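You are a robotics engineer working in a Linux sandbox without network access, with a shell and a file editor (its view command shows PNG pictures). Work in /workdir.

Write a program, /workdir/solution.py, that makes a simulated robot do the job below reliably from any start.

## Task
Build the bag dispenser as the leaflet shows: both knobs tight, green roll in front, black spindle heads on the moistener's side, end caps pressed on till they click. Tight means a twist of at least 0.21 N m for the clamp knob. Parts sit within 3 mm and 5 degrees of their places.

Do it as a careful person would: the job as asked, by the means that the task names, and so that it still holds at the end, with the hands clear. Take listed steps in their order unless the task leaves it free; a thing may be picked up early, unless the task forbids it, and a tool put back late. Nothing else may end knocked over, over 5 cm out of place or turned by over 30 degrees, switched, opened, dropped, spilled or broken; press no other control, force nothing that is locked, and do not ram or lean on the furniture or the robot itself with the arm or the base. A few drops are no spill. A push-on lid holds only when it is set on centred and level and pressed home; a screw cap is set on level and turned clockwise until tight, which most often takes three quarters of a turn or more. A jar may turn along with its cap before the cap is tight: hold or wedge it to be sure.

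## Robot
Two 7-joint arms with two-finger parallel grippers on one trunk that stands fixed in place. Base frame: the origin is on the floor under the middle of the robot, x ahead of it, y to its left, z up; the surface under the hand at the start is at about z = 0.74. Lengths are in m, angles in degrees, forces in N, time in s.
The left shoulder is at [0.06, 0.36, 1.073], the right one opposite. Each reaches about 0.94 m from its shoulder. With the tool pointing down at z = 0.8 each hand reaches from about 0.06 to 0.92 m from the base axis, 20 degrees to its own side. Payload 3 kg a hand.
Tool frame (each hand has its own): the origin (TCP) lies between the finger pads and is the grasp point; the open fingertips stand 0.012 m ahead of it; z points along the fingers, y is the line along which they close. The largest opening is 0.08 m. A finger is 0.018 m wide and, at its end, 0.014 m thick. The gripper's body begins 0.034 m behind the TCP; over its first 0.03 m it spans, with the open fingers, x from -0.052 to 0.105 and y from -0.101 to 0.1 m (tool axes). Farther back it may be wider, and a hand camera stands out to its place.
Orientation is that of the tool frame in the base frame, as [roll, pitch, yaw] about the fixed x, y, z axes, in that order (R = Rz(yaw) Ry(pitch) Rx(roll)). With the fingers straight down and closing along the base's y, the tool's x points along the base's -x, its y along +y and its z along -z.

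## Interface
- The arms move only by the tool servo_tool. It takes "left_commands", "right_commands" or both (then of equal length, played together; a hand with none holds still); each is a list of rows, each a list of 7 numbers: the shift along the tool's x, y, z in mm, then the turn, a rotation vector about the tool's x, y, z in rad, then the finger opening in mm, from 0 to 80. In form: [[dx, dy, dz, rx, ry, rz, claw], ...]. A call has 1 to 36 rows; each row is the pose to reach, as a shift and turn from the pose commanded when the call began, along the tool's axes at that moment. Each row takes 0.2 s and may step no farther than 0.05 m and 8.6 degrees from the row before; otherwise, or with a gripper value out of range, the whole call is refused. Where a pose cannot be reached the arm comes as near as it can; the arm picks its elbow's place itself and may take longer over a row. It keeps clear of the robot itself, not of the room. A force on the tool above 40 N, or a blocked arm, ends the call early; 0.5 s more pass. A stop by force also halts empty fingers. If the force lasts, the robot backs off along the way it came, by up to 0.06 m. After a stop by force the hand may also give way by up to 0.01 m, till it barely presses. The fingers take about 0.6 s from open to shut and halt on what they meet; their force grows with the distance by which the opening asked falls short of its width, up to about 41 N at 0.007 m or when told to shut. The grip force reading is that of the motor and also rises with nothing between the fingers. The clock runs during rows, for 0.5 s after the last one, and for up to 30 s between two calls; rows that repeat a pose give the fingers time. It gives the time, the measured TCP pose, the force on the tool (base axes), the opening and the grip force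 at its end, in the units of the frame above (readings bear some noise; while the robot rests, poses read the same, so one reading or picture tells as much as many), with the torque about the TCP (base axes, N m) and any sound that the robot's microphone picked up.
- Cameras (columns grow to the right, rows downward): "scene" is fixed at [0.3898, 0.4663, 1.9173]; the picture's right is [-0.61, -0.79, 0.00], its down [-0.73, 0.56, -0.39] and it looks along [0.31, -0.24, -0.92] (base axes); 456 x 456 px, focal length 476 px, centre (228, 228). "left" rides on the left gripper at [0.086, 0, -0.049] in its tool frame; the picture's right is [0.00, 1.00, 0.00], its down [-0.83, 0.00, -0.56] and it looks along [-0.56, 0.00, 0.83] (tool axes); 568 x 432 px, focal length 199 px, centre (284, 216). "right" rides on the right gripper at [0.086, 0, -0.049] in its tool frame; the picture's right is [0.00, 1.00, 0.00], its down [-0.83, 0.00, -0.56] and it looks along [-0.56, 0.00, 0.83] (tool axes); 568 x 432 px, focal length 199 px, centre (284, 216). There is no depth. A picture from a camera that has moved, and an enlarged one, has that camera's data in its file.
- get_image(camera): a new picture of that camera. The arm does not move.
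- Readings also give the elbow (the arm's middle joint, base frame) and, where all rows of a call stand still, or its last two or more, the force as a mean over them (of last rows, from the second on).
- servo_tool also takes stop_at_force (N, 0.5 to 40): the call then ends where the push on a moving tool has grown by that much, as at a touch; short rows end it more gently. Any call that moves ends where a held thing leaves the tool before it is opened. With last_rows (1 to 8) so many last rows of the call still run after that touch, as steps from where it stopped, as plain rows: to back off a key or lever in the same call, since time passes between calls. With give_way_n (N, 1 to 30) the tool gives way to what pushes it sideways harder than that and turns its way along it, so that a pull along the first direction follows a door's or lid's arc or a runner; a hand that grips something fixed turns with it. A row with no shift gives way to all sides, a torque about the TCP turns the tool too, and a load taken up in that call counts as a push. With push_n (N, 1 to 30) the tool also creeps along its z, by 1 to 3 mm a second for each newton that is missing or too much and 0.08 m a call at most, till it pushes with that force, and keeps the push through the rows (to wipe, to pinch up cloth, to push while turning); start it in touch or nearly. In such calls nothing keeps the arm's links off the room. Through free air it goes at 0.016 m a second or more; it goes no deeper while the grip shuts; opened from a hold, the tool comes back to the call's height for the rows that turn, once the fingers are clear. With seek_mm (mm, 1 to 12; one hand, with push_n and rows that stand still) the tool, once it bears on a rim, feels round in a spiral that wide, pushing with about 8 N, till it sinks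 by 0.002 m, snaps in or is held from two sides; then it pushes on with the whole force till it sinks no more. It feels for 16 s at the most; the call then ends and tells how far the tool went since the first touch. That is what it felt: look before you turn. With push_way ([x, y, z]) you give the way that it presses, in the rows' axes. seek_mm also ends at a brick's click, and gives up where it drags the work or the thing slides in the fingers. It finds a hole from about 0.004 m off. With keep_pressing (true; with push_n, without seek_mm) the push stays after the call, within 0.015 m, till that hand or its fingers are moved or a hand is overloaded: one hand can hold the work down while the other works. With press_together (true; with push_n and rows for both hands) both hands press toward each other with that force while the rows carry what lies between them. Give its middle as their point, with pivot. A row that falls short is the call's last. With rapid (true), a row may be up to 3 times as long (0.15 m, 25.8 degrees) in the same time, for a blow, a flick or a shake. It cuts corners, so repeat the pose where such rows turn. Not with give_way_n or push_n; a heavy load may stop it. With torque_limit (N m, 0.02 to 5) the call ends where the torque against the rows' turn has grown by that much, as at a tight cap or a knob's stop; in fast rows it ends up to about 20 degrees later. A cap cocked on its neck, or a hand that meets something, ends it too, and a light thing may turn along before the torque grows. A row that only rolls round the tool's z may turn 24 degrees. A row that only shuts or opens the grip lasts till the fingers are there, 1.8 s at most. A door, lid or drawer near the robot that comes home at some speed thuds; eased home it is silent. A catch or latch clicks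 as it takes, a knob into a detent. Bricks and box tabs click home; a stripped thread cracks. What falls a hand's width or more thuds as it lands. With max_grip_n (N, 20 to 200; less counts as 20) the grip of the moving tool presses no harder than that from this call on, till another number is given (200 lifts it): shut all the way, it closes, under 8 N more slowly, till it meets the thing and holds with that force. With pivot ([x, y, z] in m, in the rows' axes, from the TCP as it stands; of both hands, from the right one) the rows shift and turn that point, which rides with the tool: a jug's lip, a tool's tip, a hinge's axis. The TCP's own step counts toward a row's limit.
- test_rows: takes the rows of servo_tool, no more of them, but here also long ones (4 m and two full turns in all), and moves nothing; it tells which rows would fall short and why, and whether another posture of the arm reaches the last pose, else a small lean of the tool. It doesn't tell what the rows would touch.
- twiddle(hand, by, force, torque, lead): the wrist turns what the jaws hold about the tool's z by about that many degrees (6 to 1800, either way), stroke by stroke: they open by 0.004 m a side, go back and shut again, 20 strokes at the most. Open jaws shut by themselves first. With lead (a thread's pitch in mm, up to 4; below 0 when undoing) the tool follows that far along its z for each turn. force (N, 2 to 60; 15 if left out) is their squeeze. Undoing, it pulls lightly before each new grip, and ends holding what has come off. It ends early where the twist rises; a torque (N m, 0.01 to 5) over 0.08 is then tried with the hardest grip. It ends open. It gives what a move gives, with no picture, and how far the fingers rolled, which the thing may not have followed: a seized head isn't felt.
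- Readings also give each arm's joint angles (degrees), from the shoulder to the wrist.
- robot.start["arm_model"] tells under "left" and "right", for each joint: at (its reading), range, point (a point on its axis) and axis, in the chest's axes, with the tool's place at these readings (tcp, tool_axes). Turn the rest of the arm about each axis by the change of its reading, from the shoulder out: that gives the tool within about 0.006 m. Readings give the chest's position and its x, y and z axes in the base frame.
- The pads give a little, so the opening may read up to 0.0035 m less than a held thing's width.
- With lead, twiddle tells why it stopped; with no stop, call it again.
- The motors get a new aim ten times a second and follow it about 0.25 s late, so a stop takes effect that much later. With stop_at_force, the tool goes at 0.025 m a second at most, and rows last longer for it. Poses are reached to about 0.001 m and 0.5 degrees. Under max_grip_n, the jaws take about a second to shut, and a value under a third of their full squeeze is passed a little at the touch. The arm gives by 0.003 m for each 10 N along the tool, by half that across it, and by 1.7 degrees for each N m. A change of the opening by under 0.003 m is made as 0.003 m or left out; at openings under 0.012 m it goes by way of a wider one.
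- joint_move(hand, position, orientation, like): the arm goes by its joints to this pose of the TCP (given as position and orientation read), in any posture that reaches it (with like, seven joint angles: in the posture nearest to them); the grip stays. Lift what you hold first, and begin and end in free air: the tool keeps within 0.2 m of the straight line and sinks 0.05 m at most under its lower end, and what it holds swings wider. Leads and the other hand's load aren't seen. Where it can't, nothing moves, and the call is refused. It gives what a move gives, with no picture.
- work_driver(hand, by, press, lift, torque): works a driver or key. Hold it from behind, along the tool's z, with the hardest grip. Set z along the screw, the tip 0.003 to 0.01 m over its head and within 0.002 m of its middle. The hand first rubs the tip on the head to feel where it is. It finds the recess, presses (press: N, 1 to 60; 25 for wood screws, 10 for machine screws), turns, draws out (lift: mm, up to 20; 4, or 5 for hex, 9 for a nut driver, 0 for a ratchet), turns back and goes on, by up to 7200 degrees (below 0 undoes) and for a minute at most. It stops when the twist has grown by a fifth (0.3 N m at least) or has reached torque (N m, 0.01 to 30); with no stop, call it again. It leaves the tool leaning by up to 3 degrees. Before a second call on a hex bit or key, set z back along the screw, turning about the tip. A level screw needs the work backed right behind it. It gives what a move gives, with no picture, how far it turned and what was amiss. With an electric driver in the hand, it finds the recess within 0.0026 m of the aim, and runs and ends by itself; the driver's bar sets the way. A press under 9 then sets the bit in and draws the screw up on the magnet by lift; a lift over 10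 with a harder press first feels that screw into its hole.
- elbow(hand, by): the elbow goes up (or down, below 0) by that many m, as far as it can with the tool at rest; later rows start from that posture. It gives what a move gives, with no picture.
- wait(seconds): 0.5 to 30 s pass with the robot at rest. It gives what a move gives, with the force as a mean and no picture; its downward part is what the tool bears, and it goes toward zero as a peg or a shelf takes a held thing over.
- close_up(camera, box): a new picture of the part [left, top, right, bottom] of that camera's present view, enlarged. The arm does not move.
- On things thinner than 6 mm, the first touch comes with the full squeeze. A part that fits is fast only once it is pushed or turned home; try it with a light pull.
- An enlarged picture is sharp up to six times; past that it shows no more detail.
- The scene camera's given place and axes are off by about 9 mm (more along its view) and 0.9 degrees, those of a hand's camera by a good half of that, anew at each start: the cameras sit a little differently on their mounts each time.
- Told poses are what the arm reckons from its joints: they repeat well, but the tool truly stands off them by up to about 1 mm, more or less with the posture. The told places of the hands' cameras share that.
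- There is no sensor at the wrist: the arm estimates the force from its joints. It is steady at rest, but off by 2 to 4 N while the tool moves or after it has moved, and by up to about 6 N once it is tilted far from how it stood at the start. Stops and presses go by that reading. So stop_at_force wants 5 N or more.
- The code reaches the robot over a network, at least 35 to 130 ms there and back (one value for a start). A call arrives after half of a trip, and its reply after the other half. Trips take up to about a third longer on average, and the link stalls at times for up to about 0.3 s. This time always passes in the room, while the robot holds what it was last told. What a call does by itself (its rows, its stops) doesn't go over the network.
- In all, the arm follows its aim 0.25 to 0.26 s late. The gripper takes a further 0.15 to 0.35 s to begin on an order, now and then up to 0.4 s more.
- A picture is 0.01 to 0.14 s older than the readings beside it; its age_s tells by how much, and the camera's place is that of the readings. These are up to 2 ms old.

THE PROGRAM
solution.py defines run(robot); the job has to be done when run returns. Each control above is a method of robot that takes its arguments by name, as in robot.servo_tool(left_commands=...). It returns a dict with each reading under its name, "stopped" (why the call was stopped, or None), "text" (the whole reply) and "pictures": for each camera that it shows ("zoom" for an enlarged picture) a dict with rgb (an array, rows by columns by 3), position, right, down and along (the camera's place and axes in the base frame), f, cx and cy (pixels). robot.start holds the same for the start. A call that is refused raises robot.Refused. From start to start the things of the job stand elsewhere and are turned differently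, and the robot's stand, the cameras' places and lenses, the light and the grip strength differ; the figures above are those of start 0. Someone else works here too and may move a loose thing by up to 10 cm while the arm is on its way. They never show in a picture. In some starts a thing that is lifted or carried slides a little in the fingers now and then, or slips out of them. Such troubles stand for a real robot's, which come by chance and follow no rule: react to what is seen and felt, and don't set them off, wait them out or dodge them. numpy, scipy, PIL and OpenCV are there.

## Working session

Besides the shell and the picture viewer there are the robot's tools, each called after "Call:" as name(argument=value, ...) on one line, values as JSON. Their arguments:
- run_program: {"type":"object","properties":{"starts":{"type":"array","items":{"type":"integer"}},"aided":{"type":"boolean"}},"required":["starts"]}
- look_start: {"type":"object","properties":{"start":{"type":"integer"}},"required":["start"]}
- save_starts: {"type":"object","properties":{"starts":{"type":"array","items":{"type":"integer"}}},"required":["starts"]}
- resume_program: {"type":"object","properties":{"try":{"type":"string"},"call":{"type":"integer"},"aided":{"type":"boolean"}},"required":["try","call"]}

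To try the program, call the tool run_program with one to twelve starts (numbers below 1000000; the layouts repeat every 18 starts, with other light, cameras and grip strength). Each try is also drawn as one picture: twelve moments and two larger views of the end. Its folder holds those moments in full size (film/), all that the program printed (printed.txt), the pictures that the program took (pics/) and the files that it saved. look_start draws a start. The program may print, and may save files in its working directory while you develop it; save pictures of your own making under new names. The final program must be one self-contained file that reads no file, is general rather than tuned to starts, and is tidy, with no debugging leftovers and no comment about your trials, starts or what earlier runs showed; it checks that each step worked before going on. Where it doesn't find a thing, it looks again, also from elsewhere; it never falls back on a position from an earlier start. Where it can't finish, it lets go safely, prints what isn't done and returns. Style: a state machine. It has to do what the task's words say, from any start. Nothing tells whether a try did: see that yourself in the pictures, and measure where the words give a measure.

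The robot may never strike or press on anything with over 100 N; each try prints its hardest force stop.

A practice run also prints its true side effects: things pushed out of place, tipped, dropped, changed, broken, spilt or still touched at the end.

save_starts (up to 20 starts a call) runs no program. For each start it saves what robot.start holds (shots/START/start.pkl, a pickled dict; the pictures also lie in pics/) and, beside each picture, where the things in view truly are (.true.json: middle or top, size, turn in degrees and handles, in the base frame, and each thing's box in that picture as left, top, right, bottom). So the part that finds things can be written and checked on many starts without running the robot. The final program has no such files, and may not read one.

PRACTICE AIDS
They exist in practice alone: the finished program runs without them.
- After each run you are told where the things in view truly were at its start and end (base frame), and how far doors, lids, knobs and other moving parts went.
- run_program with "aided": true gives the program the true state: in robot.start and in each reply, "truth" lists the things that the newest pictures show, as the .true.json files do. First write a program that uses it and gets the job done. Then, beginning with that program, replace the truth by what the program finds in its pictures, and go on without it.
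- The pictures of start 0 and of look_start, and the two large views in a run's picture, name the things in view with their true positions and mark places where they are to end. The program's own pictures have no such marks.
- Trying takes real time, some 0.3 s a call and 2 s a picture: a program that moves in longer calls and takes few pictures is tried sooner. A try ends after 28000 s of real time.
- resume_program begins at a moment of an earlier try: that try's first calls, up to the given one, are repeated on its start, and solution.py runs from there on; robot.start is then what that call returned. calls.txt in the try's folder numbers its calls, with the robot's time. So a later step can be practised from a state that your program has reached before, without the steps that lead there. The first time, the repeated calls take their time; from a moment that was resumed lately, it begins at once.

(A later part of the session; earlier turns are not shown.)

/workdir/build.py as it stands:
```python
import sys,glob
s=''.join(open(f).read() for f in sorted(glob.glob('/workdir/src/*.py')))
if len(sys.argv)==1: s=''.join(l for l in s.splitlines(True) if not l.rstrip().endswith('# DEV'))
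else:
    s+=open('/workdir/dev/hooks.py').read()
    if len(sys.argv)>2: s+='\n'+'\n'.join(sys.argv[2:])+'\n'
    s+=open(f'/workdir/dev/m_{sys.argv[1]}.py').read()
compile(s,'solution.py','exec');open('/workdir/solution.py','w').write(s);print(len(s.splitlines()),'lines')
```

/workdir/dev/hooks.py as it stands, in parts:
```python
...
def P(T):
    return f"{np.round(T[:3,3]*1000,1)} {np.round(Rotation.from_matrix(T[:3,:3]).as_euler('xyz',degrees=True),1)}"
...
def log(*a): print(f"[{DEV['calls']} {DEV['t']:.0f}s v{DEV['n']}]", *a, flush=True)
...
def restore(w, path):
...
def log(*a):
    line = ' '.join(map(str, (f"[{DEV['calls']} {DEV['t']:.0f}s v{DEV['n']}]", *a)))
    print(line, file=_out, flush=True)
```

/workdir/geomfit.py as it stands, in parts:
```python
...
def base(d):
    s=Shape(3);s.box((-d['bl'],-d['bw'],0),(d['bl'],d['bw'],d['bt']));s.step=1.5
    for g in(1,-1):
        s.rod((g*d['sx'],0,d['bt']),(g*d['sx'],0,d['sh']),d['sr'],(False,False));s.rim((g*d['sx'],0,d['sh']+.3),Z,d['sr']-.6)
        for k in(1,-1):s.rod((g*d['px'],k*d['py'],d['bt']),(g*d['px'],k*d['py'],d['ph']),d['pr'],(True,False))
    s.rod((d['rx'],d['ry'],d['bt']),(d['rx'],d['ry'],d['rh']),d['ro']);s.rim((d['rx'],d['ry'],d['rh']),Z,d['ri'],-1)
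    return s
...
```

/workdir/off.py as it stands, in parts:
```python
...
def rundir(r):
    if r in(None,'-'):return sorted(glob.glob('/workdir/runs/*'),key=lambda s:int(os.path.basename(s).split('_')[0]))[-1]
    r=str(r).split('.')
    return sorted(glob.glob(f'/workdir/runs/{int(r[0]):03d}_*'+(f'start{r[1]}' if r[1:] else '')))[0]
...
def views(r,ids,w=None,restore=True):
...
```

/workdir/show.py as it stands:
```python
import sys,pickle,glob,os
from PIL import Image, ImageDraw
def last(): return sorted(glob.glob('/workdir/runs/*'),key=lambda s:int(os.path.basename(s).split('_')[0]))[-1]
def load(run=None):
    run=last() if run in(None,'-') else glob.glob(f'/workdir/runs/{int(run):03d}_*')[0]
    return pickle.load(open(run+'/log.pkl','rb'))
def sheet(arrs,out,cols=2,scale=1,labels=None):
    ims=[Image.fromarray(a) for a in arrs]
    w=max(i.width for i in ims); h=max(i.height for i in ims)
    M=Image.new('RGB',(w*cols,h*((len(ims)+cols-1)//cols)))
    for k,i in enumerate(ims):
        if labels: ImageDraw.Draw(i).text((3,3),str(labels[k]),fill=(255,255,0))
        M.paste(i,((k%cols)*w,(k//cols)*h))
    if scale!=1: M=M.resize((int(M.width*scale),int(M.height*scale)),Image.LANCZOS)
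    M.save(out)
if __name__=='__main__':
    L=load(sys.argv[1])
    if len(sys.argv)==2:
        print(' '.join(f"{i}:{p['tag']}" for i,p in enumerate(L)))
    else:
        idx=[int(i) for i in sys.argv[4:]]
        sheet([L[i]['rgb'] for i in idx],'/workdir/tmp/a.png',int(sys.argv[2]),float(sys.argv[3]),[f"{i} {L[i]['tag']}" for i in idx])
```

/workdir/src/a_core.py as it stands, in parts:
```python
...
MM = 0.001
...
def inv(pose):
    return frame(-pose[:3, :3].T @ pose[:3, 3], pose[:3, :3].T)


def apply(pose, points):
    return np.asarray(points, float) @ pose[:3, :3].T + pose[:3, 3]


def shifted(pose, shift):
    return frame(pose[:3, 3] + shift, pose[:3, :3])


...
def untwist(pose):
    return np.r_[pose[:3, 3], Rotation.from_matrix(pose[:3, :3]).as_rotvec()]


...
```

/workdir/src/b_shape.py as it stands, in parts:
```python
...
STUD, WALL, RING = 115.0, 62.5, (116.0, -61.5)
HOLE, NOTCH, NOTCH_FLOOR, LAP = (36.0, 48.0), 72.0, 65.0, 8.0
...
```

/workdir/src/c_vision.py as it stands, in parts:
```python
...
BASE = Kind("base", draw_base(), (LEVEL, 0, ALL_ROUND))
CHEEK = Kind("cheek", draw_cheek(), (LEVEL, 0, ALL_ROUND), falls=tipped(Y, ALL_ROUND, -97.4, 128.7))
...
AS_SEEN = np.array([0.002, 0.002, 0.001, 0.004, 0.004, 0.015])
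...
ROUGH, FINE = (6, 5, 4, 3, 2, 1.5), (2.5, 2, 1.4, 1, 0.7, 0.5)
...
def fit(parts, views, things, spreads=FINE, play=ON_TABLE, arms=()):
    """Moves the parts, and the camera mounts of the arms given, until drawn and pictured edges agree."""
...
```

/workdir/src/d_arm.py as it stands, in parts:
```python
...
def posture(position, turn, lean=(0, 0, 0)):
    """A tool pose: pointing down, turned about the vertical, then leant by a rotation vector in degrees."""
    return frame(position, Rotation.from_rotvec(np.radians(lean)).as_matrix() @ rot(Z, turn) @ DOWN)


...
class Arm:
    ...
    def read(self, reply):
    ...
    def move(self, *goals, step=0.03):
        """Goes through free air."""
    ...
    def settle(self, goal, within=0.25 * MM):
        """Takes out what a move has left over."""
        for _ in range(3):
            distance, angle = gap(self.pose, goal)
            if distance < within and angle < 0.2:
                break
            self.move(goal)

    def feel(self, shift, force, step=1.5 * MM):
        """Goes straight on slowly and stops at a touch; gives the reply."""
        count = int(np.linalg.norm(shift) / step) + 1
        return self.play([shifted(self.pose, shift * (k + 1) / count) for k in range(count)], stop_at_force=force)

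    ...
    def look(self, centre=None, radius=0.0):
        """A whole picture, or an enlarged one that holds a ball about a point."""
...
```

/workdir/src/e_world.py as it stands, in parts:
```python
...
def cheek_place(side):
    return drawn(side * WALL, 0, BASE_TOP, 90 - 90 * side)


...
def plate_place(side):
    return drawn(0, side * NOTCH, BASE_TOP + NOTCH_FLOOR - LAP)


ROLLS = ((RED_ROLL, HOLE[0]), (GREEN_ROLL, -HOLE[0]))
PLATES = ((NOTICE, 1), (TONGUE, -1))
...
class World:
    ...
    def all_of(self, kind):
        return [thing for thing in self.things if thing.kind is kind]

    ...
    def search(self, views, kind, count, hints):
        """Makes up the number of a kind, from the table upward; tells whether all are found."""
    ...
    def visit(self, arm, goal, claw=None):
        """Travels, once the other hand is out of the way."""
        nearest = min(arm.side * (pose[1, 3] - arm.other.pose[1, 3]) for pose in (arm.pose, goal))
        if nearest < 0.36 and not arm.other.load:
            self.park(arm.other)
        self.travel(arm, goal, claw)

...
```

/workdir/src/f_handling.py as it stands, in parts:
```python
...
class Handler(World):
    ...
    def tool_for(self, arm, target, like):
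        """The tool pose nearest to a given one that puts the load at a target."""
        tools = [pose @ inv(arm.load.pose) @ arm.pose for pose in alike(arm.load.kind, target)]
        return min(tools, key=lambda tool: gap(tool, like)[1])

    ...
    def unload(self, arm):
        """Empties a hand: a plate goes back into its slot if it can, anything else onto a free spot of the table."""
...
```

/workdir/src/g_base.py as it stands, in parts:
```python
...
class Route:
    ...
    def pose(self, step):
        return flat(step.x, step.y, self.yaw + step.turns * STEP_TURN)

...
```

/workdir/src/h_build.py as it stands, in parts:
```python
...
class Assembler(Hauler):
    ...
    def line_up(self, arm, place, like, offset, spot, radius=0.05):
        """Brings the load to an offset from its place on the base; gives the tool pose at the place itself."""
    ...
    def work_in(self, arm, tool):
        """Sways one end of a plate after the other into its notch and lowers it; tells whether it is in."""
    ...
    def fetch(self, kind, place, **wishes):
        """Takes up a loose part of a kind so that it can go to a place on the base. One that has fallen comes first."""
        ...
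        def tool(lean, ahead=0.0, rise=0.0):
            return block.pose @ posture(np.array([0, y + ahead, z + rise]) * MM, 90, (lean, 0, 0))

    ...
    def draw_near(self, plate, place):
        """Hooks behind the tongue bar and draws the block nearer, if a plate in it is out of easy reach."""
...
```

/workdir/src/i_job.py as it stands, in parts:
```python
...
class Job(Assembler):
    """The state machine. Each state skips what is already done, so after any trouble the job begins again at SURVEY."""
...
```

```bash
cd /workdir && cat src/c_vision.py
```

```text
# ---------------------------------------------------------------- things

class Kind:
    def __init__(self, name, shape, *rests, falls=()):
        """Rests are the usual ways to lie and falls those after a drop: axes, height over the table, and turns to be tried."""
        self.name, self.shape = name, shape
        self.rests, self.falls = ([(frame((0, 0, lift * MM - (shape.cloud @ axes[2]).min()), axes), yaws)
                                   for axes, lift, yaws in ways] for ways in (rests, falls))


def tipped(axis, yaws, *angles):
    return [(rot(axis, angle), 0, yaws) for angle in angles]


LEVEL = np.eye(3)
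ALL_ROUND, HALF_ROUND, CLOCK, NO_TURN = range(0, 360, 6), range(0, 180, 10), range(0, 360, 30), (0,)
PLATE_FALLS = tipped(X, ALL_ROUND, 90, 72, 108, 50, 130)
BASE = Kind("base", draw_base(), (LEVEL, 0, ALL_ROUND))
CHEEK = Kind("cheek", draw_cheek(), (LEVEL, 0, ALL_ROUND), falls=tipped(Y, ALL_ROUND, -97.4, 128.7))
KNOB = Kind("knob", draw_knob(), (LEVEL, 0, NO_TURN), falls=tipped(Y, CLOCK, 72.5, 90) + tipped(Y, NO_TURN, 180))
SPINDLE = Kind("spindle", draw_spindle(), (rot(Y, 2.3), 0, ALL_ROUND), (LEVEL, 14.3, ALL_ROUND), falls=tipped(Y, ALL_ROUND, 14, -12))
RED_ROLL = Kind("red roll", draw_roll("red"), (LEVEL, 0, HALF_ROUND), falls=tipped(Y, NO_TURN, 90))
GREEN_ROLL = Kind("green roll", draw_roll("green"), (LEVEL, 0, HALF_ROUND), falls=tipped(Y, NO_TURN, 90))
CAP = Kind("end cap", draw_cap(), (LEVEL, -0.4, CLOCK), falls=tipped(Y, NO_TURN, 90, -90))
TONGUE = Kind("tongue bar", draw_tongue(), (LEVEL, 0, HALF_ROUND), falls=PLATE_FALLS)
NOTICE = Kind("notice plate", draw_plate([(78, 75)], 5), (LEVEL, 0, HALF_ROUND), falls=PLATE_FALLS)
MOISTENER = Kind("moistener", draw_moistener(), (LEVEL, 0, NO_TURN), falls=tipped(Y, CLOCK, 90) + tipped(Y, NO_TURN, 180))
REST = Kind("spindle rest", draw_rest(False), (LEVEL, 0, HALF_ROUND[:9]), (LEVEL, 0, HALF_ROUND[9:]))
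FULL_REST = Kind("spindle rest", draw_rest(True), (LEVEL, 0, ALL_ROUND))
BLOCK = Kind("plate block", draw_block(False), (LEVEL, 0, HALF_ROUND))
FULL_BLOCK = Kind("plate block", draw_block(True), (LEVEL, 0, ALL_ROUND))
LEAFLET = Kind("leaflet", draw_leaflet(), (rot(Y, 30), 0, range(-30, 31, 3)))


class Part:
    def __init__(self, kind, pose):
        self.kind, self.shape, self.pose = kind, kind.shape, pose
        self.holder = None
        self.riders = []
        self.support = 0.0
        self.doubted = self.fast = False

    @property
    def middle(self):
        return apply(self.pose, self.shape.middle)

    def move_to(self, pose):
        """Takes along the parts that sit on this one."""
        for rider in self.riders:
            rider.pose = pose @ inv(self.pose) @ rider.pose
        self.pose = pose

    def hides(self, points, eye):
        back = inv(self.pose)
        return self.shape.hides(apply(back, points), apply(back, eye), -0.75 * MM)

    def overlaps(self, other):
        if {self.kind, other.kind} in ({REST, SPINDLE}, {BLOCK, NOTICE}, {BLOCK, TONGUE}):
            return False
        return (np.linalg.norm(self.middle - other.middle) < 0.008
                or clearance(self.shape, self.pose, other.shape, other.pose) < -2 * MM)

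    def turned(self, axes):
        """The pose with other axes and the same middle."""
        return frame(self.middle - axes @ self.shape.middle, axes)

    def lying(self, rest, turn=0.0):
        """The pose in a rest on the table that is most like the present one, or turned from that."""
        change = self.pose[:3, :3] @ rest[:3, :3].T
        pose = self.turned(rot(Z, heading(change[:2, 0] + (change[1, 1], -change[0, 1])) + turn) @ rest[:3, :3])
        return shifted(pose, (TABLE + rest[2, 3] - pose[2, 3]) * Z)


# ---------------------------------------------------------------- pictures

OPPONENT = np.array([[0.577, 0.577, 0.577], [1.06, -1.06, 0], [0.61, 0.61, -1.22]], np.float32)
PLAIN = {"grey", "black", "plain"}
CELL = 0.004
AREA = ((0.46, -0.56), (1.12, 0.76))


class View:
    """One picture of a hand camera, with the pose of the tool that took it."""

    def __init__(self, arm, picture):
        self.arm, self.tool, self.hand = arm, arm.pose, draw_hand(round(arm.opening / MM), False)
        self.focal, self.centre = picture["f"], np.array([picture["cx"], picture["cy"]]) - 0.5
        self.rgb = np.asarray(picture["rgb"])

    @property
    def camera(self):
        return self.tool @ self.arm.mount

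    def shades(self):
        return cv2.GaussianBlur(self.rgb.astype(np.float32) @ OPPONENT.T, (0, 0), 0.7)

    @property
    def tones(self):
        return np.log(cv2.GaussianBlur(self.rgb.astype(np.float32), (0, 0), 0.5) + 3)

    def masks(self):
        """Where each colour shows, judged against the table's own tone."""
        tones = self.tones - self.arm.table_tone
        red, yellow, light = tones[..., 0] - tones[..., 1], tones[..., 1] - tones[..., 2], tones.mean(2)
        green, blue = (red < -0.3) & (yellow > -0.05), (red < -0.3) & (yellow < -0.33)
        plain = (red + yellow < -0.14 - 0.4 * (light + 0.45).clip(-0.4, 0)) & ~green & ~blue
        return {"green": green, "blue": blue, "grey": plain & (light > -0.3), "black": plain & (light < -0.3), "plain": plain,
                "red": (red > 0.3) & (yellow < 0.35 * red + 0.05),
                "orange": (red > -0.02) & (red < 0.7) & (yellow > 0.5 - 0.5 * light),
                "wood": (red > -0.08) & (red < 0.45) & (yellow > 0.11) & (yellow < 0.5 - 0.5 * light),
                "yellow": (red > -0.25) & (red < 0.1) & (yellow > 0.3) & (light > -0.2),
                "table": (np.abs(red) < 0.1) & (np.abs(yellow) < 0.15)}

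    def mask(self, colours):
        return np.any([self.masks[colour] for colour in colours], axis=0).astype(np.float32)

    def past_hand(self):
        """The pixels that look past the hand."""
        height, width = self.rgb.shape[:2]
        pixels = np.stack(np.meshgrid(np.arange(2, width, 4), np.arange(2, height, 4)), axis=-1)
        far = apply(self.arm.mount, np.insert((pixels.reshape(-1, 2) - self.centre) / self.focal, 2, 1, axis=1))
        blocked = self.hand.hides(far, self.arm.mount[:3, 3], 3 * MM).reshape(pixels.shape[:2])
        return cv2.resize(blocked.astype(np.uint8), (width, height), interpolation=cv2.INTER_NEAREST) == 0

    def covered_by(self, things):
        """The pixels in which some things appear."""
        covered = np.zeros(self.rgb.shape[:2], np.uint8)
        for thing in things:
            for solid in thing.shape.solids:
                pixels, local, _ = self.project(apply(thing.pose, solid.cloud()))
                pixels = pixels[local[:, 2] != 1].clip(-5000, 5000).astype(np.int32)
                if len(pixels):
                    cv2.fillConvexPoly(covered, cv2.convexHull(pixels), 1)
        return cv2.dilate(covered, np.ones((5, 5), np.uint8)) > 0

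    def project(self, points):
        """Pixels of points, the points in the camera's frame, and which of them lie within the picture."""
        local = apply(inv(self.camera), points)
        ahead = local[:, 2] > 0.02
        local[~ahead, 2] = 1
        pixels = self.focal * local[:, :2] / local[:, 2:] + self.centre
        return pixels, local, ahead & ((pixels > 3) & (pixels < np.array(self.rgb.shape[1::-1]) - 4)).all(1)

    def shows(self, points, things):
        """The same, without the points that the hand or a thing hides."""
        pixels, local, seen = self.project(points)
        seen[seen] = ~self.hand.hides(apply(inv(self.tool), points[seen]), self.arm.mount[:3, 3], 1.5 * MM)
        for thing in things:
            seen[seen] = ~thing.hides(points[seen], self.camera[:3, 3])
        return pixels, local, seen


def sample(image, pixels):
    pixels = pixels.astype(np.float32)
    return cv2.remap(image, pixels[..., 0], pixels[..., 1], cv2.INTER_LINEAR, borderMode=cv2.BORDER_REPLICATE)


def pick(image, pixels):
    columns, rows = np.round(pixels).astype(int).T
    return image[rows, columns]


def table_tone(views):
    points = np.stack(np.meshgrid(np.arange(0.6, 0.9, 0.01), np.arange(-0.4, 0.5, 0.01), [TABLE]), -1).reshape(-1, 3)
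    found = []
    for view in views:
        pixels, _, seen = view.shows(points, [])
        found.append(pick(view.tones, pixels[seen]))
    return np.median(np.vstack(found), axis=0)


# ---------------------------------------------------------------- measuring by edges

ON_TABLE = np.array([0.01, 0.01, 0, 0, 0, 0.15])
IN_HAND = np.array([0.003, 0.002, 0.003, 0.015, 0.1, 0.015])
AS_SEEN = np.array([0.002, 0.002, 0.001, 0.004, 0.004, 0.015])
ASTRAY = np.array([0.002, 0.002, 0.003, 0.01, 0.01, 0.015])
ANY_WAY = np.array([0.004, 0.004, 0.004, 0.06, 0.06, 0.06])
TUMBLED = np.array([0.01, 0.01, 0.008, 0.15, 0.15, 0.15])
MOUNT_PLAY = np.array([0.005, 0.005, 0.005, 0.01, 0.01, 0.01])
ROUGH, FINE = (6, 5, 4, 3, 2, 1.5), (2.5, 2, 1.4, 1, 0.7, 0.5)
WIDE = (12, 9) + ROUGH


def nearest_edges(view, pixels, normals, spread, paint, outline):
    """Offset and strength of the likeliest edge along each normal; an outline should have its paint inside."""
    reach = int(min(40, 2.5 * spread.max())) + 1
    steps = np.arange(-reach - 2, reach + 3)
    along = pixels[:, None] + steps[:, None] * normals[:, None]
    sideways = (normals[:, ::-1] * (-1.5, 1.5))[:, None]
    profile = sum(sample(view.shades, along + k * sideways) for k in (-1, 0, 1)) / 3
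    slope = np.linalg.norm(profile[:, 2:] - profile[:, :-2], axis=2)
    before, middle, after = slope[:, :-2], slope[:, 1:-1], slope[:, 2:]
    strength = (middle >= before) * (middle > after) * (middle > 3.5) * middle ** 2 / (middle ** 2 + 60)
    inside = sample(paint, along)
    strength[outline] *= 0.35 + 0.65 * (inside[:, :-4] - inside[:, 4:]).clip(0)[outline]
    best = (strength * np.exp(-0.5 * (steps[2:-2] / spread[:, None]) ** 2)).argmax(1)
    a, b, c, strength = (values[np.arange(len(best)), best] for values in (before, middle, after, strength))
    return steps[2:-2][best] + 0.5 * (a - c) / np.minimum(a - 2 * b + c, -1e-6), strength


def edge_readings(view, part, things, spread):
    """A part's visible edge points, the pixels per metre by which they move, and where the picture has them."""
    points, tangents, outward = part.shape.seen_from(apply(inv(part.pose), view.camera[:3, 3]))
    points = apply(part.pose, points)
    pixels, local, seen = view.shows(points, things)
    if seen.sum() < 4:
        return None
    into_camera = view.camera[:3, :3].T @ part.pose[:3, :3]
    local, outward = local[seen], outward[seen] @ into_camera.T
    plane = np.cross(local, tangents[seen] @ into_camera.T)
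    plane *= np.where((plane * outward).sum(1) < 0, -1, 1)[:, None] / (np.hypot(*plane[:, :2].T)[:, None] + 1e-12)
    scale = view.focal / local[:, 2]
    spread = np.maximum(spread * MM * scale, 1.0)
    paint = view.mask(part.shape.colours)
    offsets, strength = nearest_edges(view, pixels[seen], plane[:, :2], spread, paint, outward.any(1))
    return points[seen], plane * scale[:, None] @ view.camera[:3, :3].T, offsets, strength, spread


def leverage(handle, points, gradients):
    """How the offsets change with a small twist in the frame of handle."""
    gradients = gradients @ handle[:3, :3]
    return np.c_[gradients, np.cross(apply(inv(handle), points), gradients)]


def fit(parts, views, things, spreads=FINE, play=ON_TABLE, arms=()):
    """Moves the parts, and the camera mounts of the arms given, until drawn and pictured edges agree."""
    members = [(k, member) for k, part in enumerate(parts) for member in (part, *part.riders)]
    things = list(dict.fromkeys([member for _, member in members] + list(things)))
    plays = np.concatenate([IN_HAND if part.holder else play for part in parts] + [MOUNT_PLAY] * len(arms))
    moved, owners, hits = np.zeros(len(plays)), np.zeros(0), np.zeros(0)
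    for spread in spreads:
        handles = [part.holder.pose if part.holder else frame(part.middle) for part in parts]
        blocks = []
        for view, (number, (k, member)) in itertools.product(views, enumerate(members)):
            readings = edge_readings(view, member, things, spread)
            if readings:
                rows = np.zeros((len(readings[0]), len(parts) + len(arms), 6))
                rows[:, k] = leverage(handles[k], *readings[:2])
                if view.arm in arms:
                    rows[:, len(parts) + arms.index(view.arm)] = -leverage(view.camera, *readings[:2])
                blocks.append((rows.reshape(len(rows), -1) * plays, *readings[2:], np.full(len(rows), number)))
        if not blocks:
            break
        rows, offsets, strength, widths, owners = map(np.concatenate, zip(*blocks))
        step = np.zeros(len(plays))
        for _ in range(6):
            misses = 2 * (offsets - rows @ step) / widths
            weights = 0.4 * strength / (1 + misses ** 2) ** 2 / np.maximum(widths, 1.4) ** 2
            step = np.linalg.solve((rows.T * weights) @ rows + np.eye(len(step)), rows.T @ (weights * offsets) - moved)
        moved += step
        hits = (np.abs(misses) < 1.6) * np.minimum(strength / 0.3, 1)
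        twists = [twist(values) for values in (step * plays).reshape(-1, 6)]
        for part, handle, change in zip(parts, handles, twists):
            part.move_to(handle @ change @ inv(handle) @ part.pose)
        for arm, change in zip(arms, twists[len(parts):]):
            arm.mount = arm.mount @ change
    for number, (_, member) in enumerate(members):
        own = owners == number
        member.support = hits[own].sum() / (own.sum() + 10) * painted(member, views, things)
    for part in parts:
        part.support = max(member.support for member in (part, *part.riders))


def fit_best(part, poses, views, things, spreads, play):
    """Fits a part from each of some poses, and leaves it where the pictures support it best."""
    trials = []
    for pose in poses:
        part.move_to(pose)
        fit([part], views, things, spreads, play)
        trials.append((part.support, part.pose))
    part.support, pose = max(trials, key=lambda trial: trial[0])
    part.move_to(pose)
    if len(trials) > 1: log('   trials', part.kind.name, np.array([t[0] for t in trials]))  # DEV


def painted(part, views, things):
    """The share of a part's visible body that has the right colour.

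    Of a plate only the top counts, as its sides mirror the table. Wood that shines can look like the table.
    """
    shape, others, found = part.shape, [thing for thing in things if thing is not part], []
    for solid, view in itertools.product(shape.solids, views):
        if solid.colour:
            points = solid.top(part.pose[2, :3]) if solid.colour == "plain" else solid.cloud()
            points = 0.7 * points + 0.3 * points.mean(0)
            pixels, _, seen = view.shows(apply(part.pose, points), others)
            rays = apply(inv(part.pose), view.camera[:3, 3]) - points
            for cover in shape.solids:
                if cover is not solid and (cover.colour != solid.colour or cover.colour == "plain"):
                    seen &= ~cover.cuts(points, rays, -0.2 * MM)
            alike = solid.colour in PLAIN and len(PLAIN & set(shape.colours)) > 1
            right = pick(view.masks["plain" if alike else solid.colour], pixels[seen])
            found.extend(np.maximum(right, 0.7 * pick(view.masks["table"], pixels[seen])) if solid.colour == "wood" else right)
    return np.mean(found) if found else 0.0


# ---------------------------------------------------------------- finding by colour

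TableTop = collections.namedtuple("TableTop", "front right left")


def footprints(things):
    """For each cell of the table, the distance to the nearest of the things."""
    free = np.ones(np.ceil(np.diff(AREA, axis=0)[0] / CELL).astype(int) + (60, 0), np.uint8)
    for thing in things:
        for solid in thing.shape.solids:
            cells = np.round((apply(thing.pose, solid.cloud())[:, :2] - AREA[0]) / CELL).astype(np.int32)
            cv2.fillConvexPoly(free, cv2.convexHull(cells[:, ::-1].copy()), 0)
    return cv2.distanceTransform(free, cv2.DIST_L2, 5) * CELL


class Overview:
    """Several views thrown onto level planes over the table, where things are looked for by their colours.

    Once things are known, it does not count where one of them, or the floor, shows in the colour looked for.
    """

    def __init__(self, views, top=None, known=()):
        self.views, self.known = views, known
        self.grid = np.stack(np.meshgrid(*(np.arange(a, b, CELL) for a, b in zip(*AREA)), indexing="ij"), axis=-1)
        self.evidence, self.fresh = functools.cache(self.evidence), functools.cache(self.fresh)
        self.top = top or self.table_top()

    def fresh(self, view, colour):
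        colours = PLAIN if colour in PLAIN else {colour}
        return view.masks[colour] & ~view.covered_by([thing for thing in self.known if colours & set(thing.shape.colours)])

    def evidence(self, colour, level):
        """For each cell at a level, the share of the views in which it has a colour."""
        points = np.insert(self.grid.reshape(-1, 2), 2, TABLE + level * CELL, axis=1)
        votes, looks = np.zeros((2, len(points)), np.float32)
        for view in self.views:
            pixels, local, seen = view.project(points)
            weights = pick(view.past_hand, pixels[seen]) * 0.09 / (local[seen] ** 2).sum(1)
            if self.known and colour in PLAIN:
                eye = view.camera[:3, 3]
                weights *= self.over_table(eye + (points[seen] - eye) * (eye[2] - TABLE) / (eye[2] - points[0, 2]), 0.005)
            votes[seen] += weights * pick(self.fresh(view, colour), pixels[seen])
            looks[seen] += weights
        return (votes / (looks + 0.1)).reshape(self.grid.shape[:2])

    def over_table(self, points, inset):
        x, y = points[..., 0], points[..., 1]
        return (x > self.top.front + inset) & (y > self.top.right + inset) & (y < self.top.left - inset)

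    def table_top(self):
        xs, ys = self.grid[:, 0, 0], self.grid[0, :, 1]
        cover = self.evidence("table", 0)[:, np.abs(ys) < 0.3].mean(1)
        front = xs[np.argmax(cover > 0.6 * cover.max())]
        sides = ys[self.evidence("table", 0)[xs > front].mean(0) > 0.3]
        return TableTop(front, sides.min(), sides.max())

    def stencils(self, shape, rest):
        """Slices through a shape: each asks for its colour inside, and for none of it just outside."""
        span = int(np.linalg.norm(apply(rest, shape.cloud)[:, :2], axis=1).max() / CELL) + 5
        cells = np.mgrid[-span:span + 1, -span:span + 1].reshape(2, -1).T * CELL
        for colour in shape.colours:
            heights = np.concatenate([apply(rest, solid.cloud())[:, 2] for solid in shape.solids if solid.colour == colour])
            levels = [0.68] if colour == "plain" else [0.04, 0.45, 0.85] if np.ptp(heights) > 0.025 else [0.5]
            beside = np.inf
            for height in heights.min() + np.ptp(heights) * np.array(levels):
                away = shape.distance(apply(inv(rest), np.insert(cells, 2, height, axis=1)), colour)
                beside = np.minimum(beside, away)
                inside, outside = away < 1.5 * MM, (beside > 3 * MM) & (beside < 12 * MM)
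                stencil = (inside / inside.sum() - 0.6 * outside / outside.sum()) / len(levels) / len(shape.colours)
                yield self.evidence(colour, round(height / CELL)), stencil.reshape(2 * span + 1, -1).astype(np.float32)

    def peaks(self, shape, rest, yaws, count, allowed):
        stencils = list(self.stencils(shape, rest))
        size = len(stencils[0][1])
        best, best_yaw = np.zeros((2, *self.grid.shape[:2]), np.float32)
        for yaw in yaws:
            turn = cv2.getRotationMatrix2D((size // 2, size // 2), yaw, 1)
            score = sum(cv2.filter2D(evidence, -1, cv2.warpAffine(stencil, turn, (size, size)), borderType=cv2.BORDER_REPLICATE)
                        for evidence, stencil in stencils)
            best_yaw[score > best], best = yaw, np.maximum(best, score)
        best[~allowed] = 0
        for _ in range(count):
            cell = np.unravel_index(best.argmax(), best.shape)
            if best[cell] > 0.1:
                yield best[cell], flat(*self.grid[cell], best_yaw[cell]) @ rest
            best[np.linalg.norm(self.grid - self.grid[cell], axis=2) < max(0.025, min(0.05, shape.radius / 2))] = 0

    def bears(self, part, things):
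        """Whether a part is over the table and rests on something."""
        height = apply(part.pose, part.shape.cloud)[:, 2].min() - TABLE
        gaps = [clearance(part.shape, part.pose, thing.shape, thing.pose) for thing in things]
        return self.over_table(part.middle, 0.0) and -0.005 < min([height] + gaps) < 0.004

    def find(self, kind, count, things, hints=(), lift=None):
        """The likeliest parts of a kind that stand clear of the things already known.

        With a lift, they may have fallen in any way, onto something of about that height. Hints are poses to try too.
        """
        allowed = self.over_table(self.grid - (0.1, 0), 0.2) if kind is LEAFLET else self.over_table(self.grid, 0.0)
        if not lift:
            allowed &= footprints([thing for thing in things if lift is None or thing.kind not in (BASE, REST)])[:len(allowed)] > 0
        rests = kind.rests if lift is None else [(shifted(rest, lift * Z), yaws) for rest, yaws in kind.rests + kind.falls]
        peaks = [peak for rest, yaws in rests for peak in self.peaks(kind.shape, rest, yaws, count + 4, allowed)]
        peaks = sorted(peaks, key=lambda peak: -peak[0])[:4 * count + 6]
        if kind in (BASE, FULL_BLOCK):
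            peaks += [(0.9 * score, pose @ drawn(0, 0, 0, 180)) for score, pose in peaks]
        guesses = [(score, Part(kind, pose)) for score, pose in peaks + [(peaks[0][0] if peaks else 1, hint) for hint in hints]]
        for _, guess in guesses:
            fit([guess], self.views, things, ROUGH, ON_TABLE if lift is None else TUMBLED)
        if globals().get('SHOW'): print(kind.name[-5:], [(round(float(s), 2), round(float(g.support), 2)) for s, g in sorted(guesses, key=lambda o: -o[0] * o[1].support)[:count + 1]], end=' ')  # DEV
        found = []
        for _, guess in sorted(guesses, key=lambda option: -option[0] * option[1].support):
            if (guess.support > 0.15 and (lift is None or self.bears(guess, things))
                    and not any(guess.overlaps(thing) for thing in things + found)):
                found.append(guess)
        return found[:count]
```

```bash
cd /workdir && cat > t12.py <<'EOF'
# cheek yaw/offset against the base through a run
from off import *
import re
for r in sys.argv[1:]:
    L=open(rundir(r)+'/log.txt').read()
    ids=sorted({int(m[1]) for m in re.finditer(r'v(\d+)\]    sight',L)})
    last=int(re.search(r'v(\d+)\] STATE ROLLS',L)[1])
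    out={1:[],-1:[]}
    for i in ids:
        if i>last:break
        w,vs=views(r,[i-2,i-1]);b=w.all_of(BASE)[0]
        cs=[c for c in w.all_of(CHEEK) if not c.holder and np.linalg.norm(apply(inv(b.pose),c.pose[:3,3])[:2])<.07]
        if not cs:continue
        c=min(cs,key=lambda c:np.linalg.norm(c.middle-vs[0].tool[:3,3]));side=int(np.sign(apply(inv(b.pose),c.pose[:3,3])[0]))
        if side*apply(inv(b.pose),vs[0].tool[:3,3])[0]<0:continue
        b.riders=[c];fit([b],vs,w.things,ROUGH[2:]+FINE[2:],AS_SEEN);b.riders=[]
        fit([b,c],vs,w.things,FINE[2:],np.array([.001,.001,0,0,0,.015]))
        d=untwist(inv(b.pose@cheek_place(side))@c.pose)
        out[side].append(f'v{i}:({side*d[0]/MM:.1f},{np.degrees(d[5]):.2f})')
    for s in out:print(r,s,' '.join(out[s]))
EOF
python3 t12.py 53.115 53.114 53.111 53.112
```

```text
53.115 1 v18:(-0.3,0.86) v30:(0.1,0.59) v32:(0.2,0.59) v34:(0.5,0.13) v36:(0.2,0.59) v38:(0.3,0.45) v40:(0.3,0.47) v42:(0.4,0.43) v44:(0.3,0.48) v46:(0.4,0.40) v48:(0.3,0.44) v50:(0.3,0.40) v52:(0.3,0.43)
53.115 -1 v26:(0.4,-0.89) v56:(0.1,-0.21) v58:(0.1,-0.17) v60:(0.1,-0.15) v62:(-0.3,0.12) v64:(-0.1,-0.20) v66:(-0.4,-0.40) v68:(-0.4,-0.42) v70:(-0.4,-0.42) v72:(-0.4,-0.41) v74:(-0.4,-0.42) v76:(-0.4,-0.47) v78:(-0.4,-0.46)
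53.114 1 v20:(-0.2,0.10) v43:(-0.2,0.02) v45:(-0.0,-0.34) v47:(-0.3,-0.02) v49:(-0.2,-0.14) v51:(0.0,-0.38) v53:(0.0,-0.38) v55:(0.0,-0.36) v57:(0.0,-0.34) v59:(0.0,-0.38) v61:(0.0,-0.39) v63:(0.0,-0.37) v65:(0.0,-0.32) v67:(0.0,-0.37)
53.114 -1 v28:(-0.1,0.25) v71:(-0.6,0.28) v73:(-0.1,0.12) v75:(-0.2,-0.10) v77:(-0.2,0.22) v79:(0.1,0.09) v81:(0.1,0.08) v83:(0.2,0.06) v85:(0.2,0.01) v87:(0.2,0.02) v89:(0.2,0.01) v91:(0.1,-0.02) v93:(0.1,0.01)
53.111 1 v56:(-0.1,0.03) v68:(-0.1,-0.23) v70:(0.1,-0.29) v72:(-0.1,-0.08) v74:(-0.1,-0.23) v76:(0.2,-0.37) v78:(0.1,-0.34) v80:(0.1,-0.34) v82:(0.1,-0.34) v84:(0.0,-0.35) v86:(0.0,-0.37) v88:(0.1,-0.37)
53.111 -1 v64:(-0.3,-0.02) v92:(0.5,-0.13) v94:(0.4,-0.18) v96:(-0.1,0.11) v98:(0.1,0.07) v100:(-0.3,0.13) v102:(-0.3,0.10) v104:(-0.4,0.07) v106:(-0.3,0.08) v108:(-0.0,-0.13) v110:(-0.0,-0.16) v112:(-0.3,0.05)
53.112 1 v54:(-0.1,0.01) v66:(-0.1,-0.27) v68:(-0.0,-0.19) v70:(-0.1,-0.25) v72:(0.0,-0.34) v74:(0.0,-0.47) v76:(-0.1,-0.47) v78:(-0.1,-0.48) v80:(-0.1,-0.47) v82:(-0.1,-0.47) v84:(-0.1,-0.51) v86:(-0.1,-0.46) v88:(-0.1,-0.46) v90:(-0.1,-0.49) v92:(-0.1,-0.45)
53.112 -1 v62:(0.4,-0.21) v96:(-0.1,-0.38) v98:(-0.1,-0.34) v100:(-0.0,0.09) v102:(-0.2,-0.34) v104:(-0.1,0.02) v106:(-0.1,0.05) v108:(-0.1,0.07) v110:(-0.1,0.10) v112:(-0.1,0.10) v114:(-0.1,0.12)
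```

```bash
cd /workdir && cat > dev/m_x.py <<'EOF'
def run(robot):
    w = Job(robot); restore(w, '/workdir/runs/053_start115/s/630.pkl')
    for a in w.arms: a.read(robot.start)
    def sink(arm, tool):
        for x in (0, -1, -2, -3, 1, 2, 3):
            arm.move(shifted(tool, w.base.pose[:3, :3] @ (x * MM, 0, 12 * MM))); arm.settle(shifted(tool, w.base.pose[:3, :3] @ (x * MM, 0, 12 * MM)))
            arm.feel((tool[2, 3] - arm.pose[2, 3] - 3 * MM) * Z, 12)
            log('   short', x, (inv(w.base.pose)[:3, :3] @ (arm.pose[:3, 3] - tool[:3, 3])) / MM)
            arm.move(shifted(arm.pose, (tool[2, 3] + 0.012 - arm.pose[2, 3]) * Z), step=0.005)
        return 0
    w.sink = sink
    arm = w.left
    for y in (72, -72):
        w.visit(arm, w.base.pose @ posture(np.array([40, y, 170]) * MM, 0, (0, 30, 0)), 80)
        arm.look()
        for s in (1, -1): arm.look(apply(w.base.pose, np.array([s * WALL, y, 90]) * MM), 0.025)
    for kind, side in PLATES:
        place = plate_place(side)
        w.draw_near(w.all_of(kind)[0], place)
        _, plan = w.fetch(kind, place); arm = plan.arm
        spot = math.copysign(WALL, plan.place[:3, 0] @ w.base.pose[:3, 0]), side * NOTCH, 90
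        w.visit(arm, shifted(w.tool_for(arm, w.base.pose @ place, plan.place), 0.046 * Z))
        tool = w.line_up(arm, place, plan.place, 0.031 * Z, spot)
        ok = w.work_in(arm, tool); log('RESULT', kind.name, ok, P(inv(arm.pose) @ arm.load.pose))
        arm.move(shifted(tool, 0.034 * Z), step=0.005)
        w.unload(arm)
EOF
python3 build.py x
```

```text
2447 lines
```

Call:
resume_program(try="053_start115", call=630)

```text
start 115: the program crashed; ended at 1346 s after 2 calls; force stops 0; side effects: none; picture: runs/055_start115/film.png
truly, at the start (base frame, m): dispenser base middle [0.731, 0.119, 0.754], turned -99.0 degrees; dispenser cheek middle [0.877, -0.107, 0.782], turned 89.0 degrees; dispenser cheek middle [0.967, 0.295, 0.782], turned -22.0 degrees; green produce roll middle [0.636, 0.418, 0.765], turned 166.0 degrees; roll spindle middle [0.653, -0.325, 0.766], turned -169.0 degrees; red produce roll middle [0.717, 0.428, 0.765], turned 179.0 degrees; roll spindle middle [0.712, -0.316, 0.766], turned -169.0 degrees; tongue bar middle [0.837, 0.518, 0.771], turned -118.0 degrees; notice plate middle [0.886, 0.491, 0.785], turned -118.0 degrees; finger moistener middle [0.819, -0.279, 0.756], turned 111.0 degrees; clamp knob middle [0.636, -0.134, 0.755], turned -101.0 degrees; clamp knob middle [0.723, -0.137, 0.755], turned -73.0 degrees; end cap middle [0.722, 0.574, 0.751], turned 158.0 degrees; end cap middle [0.595, 0.508, 0.751], turned 159.0 degrees; spindle rest middle [0.681, -0.308, 0.754], turned -82.0 degrees; plate block middle [0.862, 0.504, 0.75], turned -118.0 degrees
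truly, at the end (base frame, m): dispenser base middle [0.701, 0.123, 0.754], turned -89.0 degrees; dispenser cheek middle [0.7, 0.214, 0.79], turned 90.0 degrees; dispenser cheek middle [0.703, 0.032, 0.79], turned -88.0 degrees; green produce roll middle [0.665, 0.123, 0.792], turned 2.0 degrees; roll spindle middle [0.665, 0.119, 0.795], turned -179.0 degrees; red produce roll middle [0.736, 0.121, 0.792], turned -179.0 degrees; roll spindle middle [0.737, 0.121, 0.795], turned -179.0 degrees; tongue bar middle [0.837, 0.518, 0.771], turned -118.0 degrees; notice plate middle [0.886, 0.491, 0.785], turned -118.0 degrees; finger moistener middle [0.819, -0.279, 0.756], turned 111.0 degrees; clamp knob middle [0.7, 0.238, 0.768], turned -102.0 degrees; clamp knob middle [0.703, 0.008, 0.768], turned -74.0 degrees; end cap middle [0.664, 0.198, 0.795], turned 179.0 degrees; end cap middle [0.736, 0.199, 0.795], turned -180.0 degrees; bread bag roll middle [0.674, -0.637, 0.762], turned 0.0 degrees; snack bag roll middle [0.674, -0.712, 0.762], turned 0.0 degrees
Traceback (most recent call last):
  File "solution.py", line 2435, in run
    w.visit(arm, w.base.pose @ posture(np.array([40, y, 170]) * MM, 0, (0, 30, 0)), 80)
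    ~~~~~~~^^^^^^^^^^^^^^^^^^^^^^^^^^^^^^^^^^^^^^^^^^^^^^^^^^^^^^^^^^^^^^^^^^^^^^^^^^^^
  File "solution.py", line 1274, in visit
    self.travel(arm, goal, claw)
    ~~~~~~~~~~~^^^^^^^^^^^^^^^^^
  File "solution.py", line 1261, in travel
    arm.move(*corners, goal, step=0.015 if arm.load else 0.03)
    ~~~~~~~~^^^^^^^^^^^^^^^^^^^^^^^^^^^^^^^^^^^^^^^^^^^^^^^^^^
  File "solution.py", line 978, in move
    raise Trouble(f"the {self.name} hand did not get there: {reply['stopped'] or 'out of reach'}")
<run_path>.Trouble: the left hand did not get there: out of reach
```

```bash
cd /workdir && grep "short\|RESULT\|missed" runs/055_start115/log.txt | cut -c1-120; python3 off.py 55.115 3 1.1 0 1 2 3 4 5
```

```text
[631 1345s v0]    missed [ 1.75 -7.46  1.37] [-0.09 -0.25  0.42] chest axes: [[1.0, 0.0, 0.0001], [0.0, 1.0, 0.0], [-0.0
[632 1346s v0]    missed [ 2.01 -7.25  1.51] [-0.09 -0.15  0.42] chest axes: [[1.0, 0.0, 0.0], [0.0, 1.0, 0.0], [0.0, 0.Traceback (most recent call last):
  File "/workdir/off.py", line 38, in <module>
    w,(v,)=views(sys.argv[1],[i]);ims.append(v.rgb if raw else draw(v,w.things))
           ~~~~~^^^^^^^^^^^^^^^^^
  File "/workdir/off.py", line 16, in views
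    d=pickle.load(open(f'{rundir(r)}/v/{i:03d}.pkl','rb'));a=getattr(w,d['name']);a.pose=d['tool'];a.opening=d['opening']
                  ~~~~^^^^^^^^^^^^^^^^^^^^^^^^^^^^^^^^^^^
FileNotFoundError: [Errno 2] No such file or directory: '/workdir/runs/055_start115/v/000.pkl'
```

View /workdir/tmp/a.png

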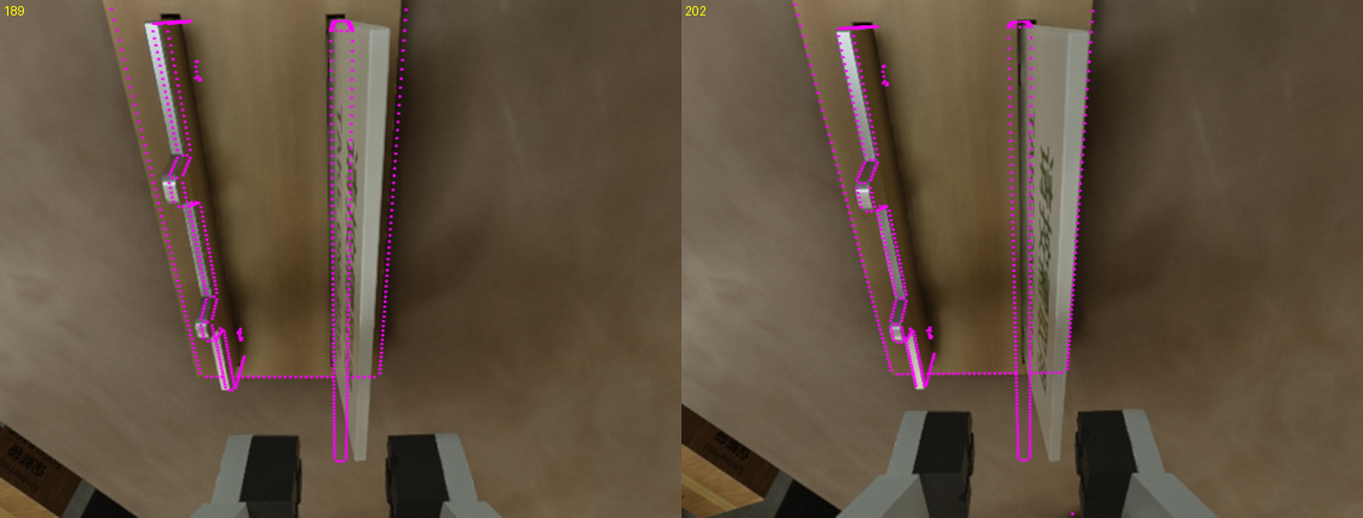

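```bash
cd /workdir && sed -i 's/w.base.pose @ posture(np.array(\[40, y, 170\]) \* MM, 0, (0, 30, 0))/w.base.pose @ posture(np.array([25, 0.6 * y, 150]) * MM, 0, (10, 15, 0))/' dev/m_x.py && python3 build.py x
```

```text
2447 lines
```

Call:
resume_program(try="053_start115", call=630)

```text
start 115: the program crashed; ended at 1484 s after 92 calls; force stops 0; side effects: none; picture: runs/056_start115/film.png
truly, at the start (base frame, m): dispenser base middle [0.731, 0.119, 0.754], turned -99.0 degrees; dispenser cheek middle [0.877, -0.107, 0.782], turned 89.0 degrees; dispenser cheek middle [0.967, 0.295, 0.782], turned -22.0 degrees; green produce roll middle [0.636, 0.418, 0.765], turned 166.0 degrees; roll spindle middle [0.653, -0.325, 0.766], turned -169.0 degrees; red produce roll middle [0.717, 0.428, 0.765], turned 179.0 degrees; roll spindle middle [0.712, -0.316, 0.766], turned -169.0 degrees; tongue bar middle [0.837, 0.518, 0.771], turned -118.0 degrees; notice plate middle [0.886, 0.491, 0.785], turned -118.0 degrees; finger moistener middle [0.819, -0.279, 0.756], turned 111.0 degrees; clamp knob middle [0.636, -0.134, 0.755], turned -101.0 degrees; clamp knob middle [0.723, -0.137, 0.755], turned -73.0 degrees; end cap middle [0.722, 0.574, 0.751], turned 158.0 degrees; end cap middle [0.595, 0.508, 0.751], turned 159.0 degrees; spindle rest middle [0.681, -0.308, 0.754], turned -82.0 degrees; plate block middle [0.862, 0.504, 0.75], turned -118.0 degrees
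truly, at the end (base frame, m): dispenser base middle [0.701, 0.123, 0.754], turned -89.0 degrees; dispenser cheek middle [0.7, 0.214, 0.79], turned 90.0 degrees; dispenser cheek middle [0.703, 0.032, 0.79], turned -88.0 degrees; green produce roll middle [0.665, 0.123, 0.792], turned 1.0 degrees; roll spindle middle [0.665, 0.119, 0.795], turned -179.0 degrees; red produce roll middle [0.736, 0.121, 0.792], turned -179.0 degrees; roll spindle middle [0.737, 0.121, 0.795], turned -179.0 degrees; tongue bar middle [0.769, 0.555, 0.771], turned -118.0 degrees; notice plate middle [0.814, 0.532, 0.785], turned -118.0 degrees; finger moistener middle [0.819, -0.279, 0.756], turned 111.0 degrees; clamp knob middle [0.7, 0.238, 0.768], turned -102.0 degrees; clamp knob middle [0.703, 0.008, 0.768], turned -74.0 degrees; end cap middle [0.664, 0.198, 0.795], turned 180.0 degrees; end cap middle [0.736, 0.2, 0.795], turned -180.0 degrees; plate block middle [0.794, 0.542, 0.75], turned -118.0 degrees; bread bag roll middle [0.674, -0.637, 0.762], turned 0.0 degrees
Traceback (most recent call last):
  File "solution.py", line 2441, in run
    _, plan = w.fetch(kind, place); arm = plan.arm
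              ~~~~~~~^^^^^^^^^^^^^
  File "solution.py", line 1965, in fetch
    plan = self.bring(parts[0], target, planners[0])
  File "solution.py", line 1668, in bring
    return self.relay(part, target, planner)
           ~~~~~~~~~~^^^^^^^^^^^^^^^^^^^^^^^
  File "solution.py", line 1572, in relay
    self.shift_to(part, self.spots_for(part, poses, planner))
    ~~~~~~~~~~~~~^^^^^^^^^^^^^^^^^^^^^^^^^^^^^^^^^^^^^^^^^^^^
  File "solution.py", line 1558, in shift_to
    raise Trouble(f"there is no place to which a hand can bring the {part.kind.name}")
<run_path>.Trouble: there is no place to which a hand can bring the tongue bar
```

```bash
cd /workdir && grep "short\|RESULT\|missed" runs/056_start115/log.txt | cut -c1-120; python3 off.py 56.115 3 1.1 0 1 2 3 4 5
```

```text
[673 1416s v14]    short 0 [-0.34 -0.05  8.29]
[679 1424s v14]    short -1 [-0.23  0.15  8.29]
[685 1431s v14]    short -2 [-0.93  0.16  8.48]
[691 1439s v14]    short -3 [-1.74  0.07  9.18]
[697 1446s v14]    short 1 [1.57 0.33 9.49]
[703 1454s v14]    short 2 [ 2.26 -0.18  9.29]
[709 1461s v14]    short 3 [3.47 0.2  9.59]
[710 1462s v14] RESULT notice plate True [ 0.2 -0.4 62.7] [ 179.9   -0.1 -179.8]
```

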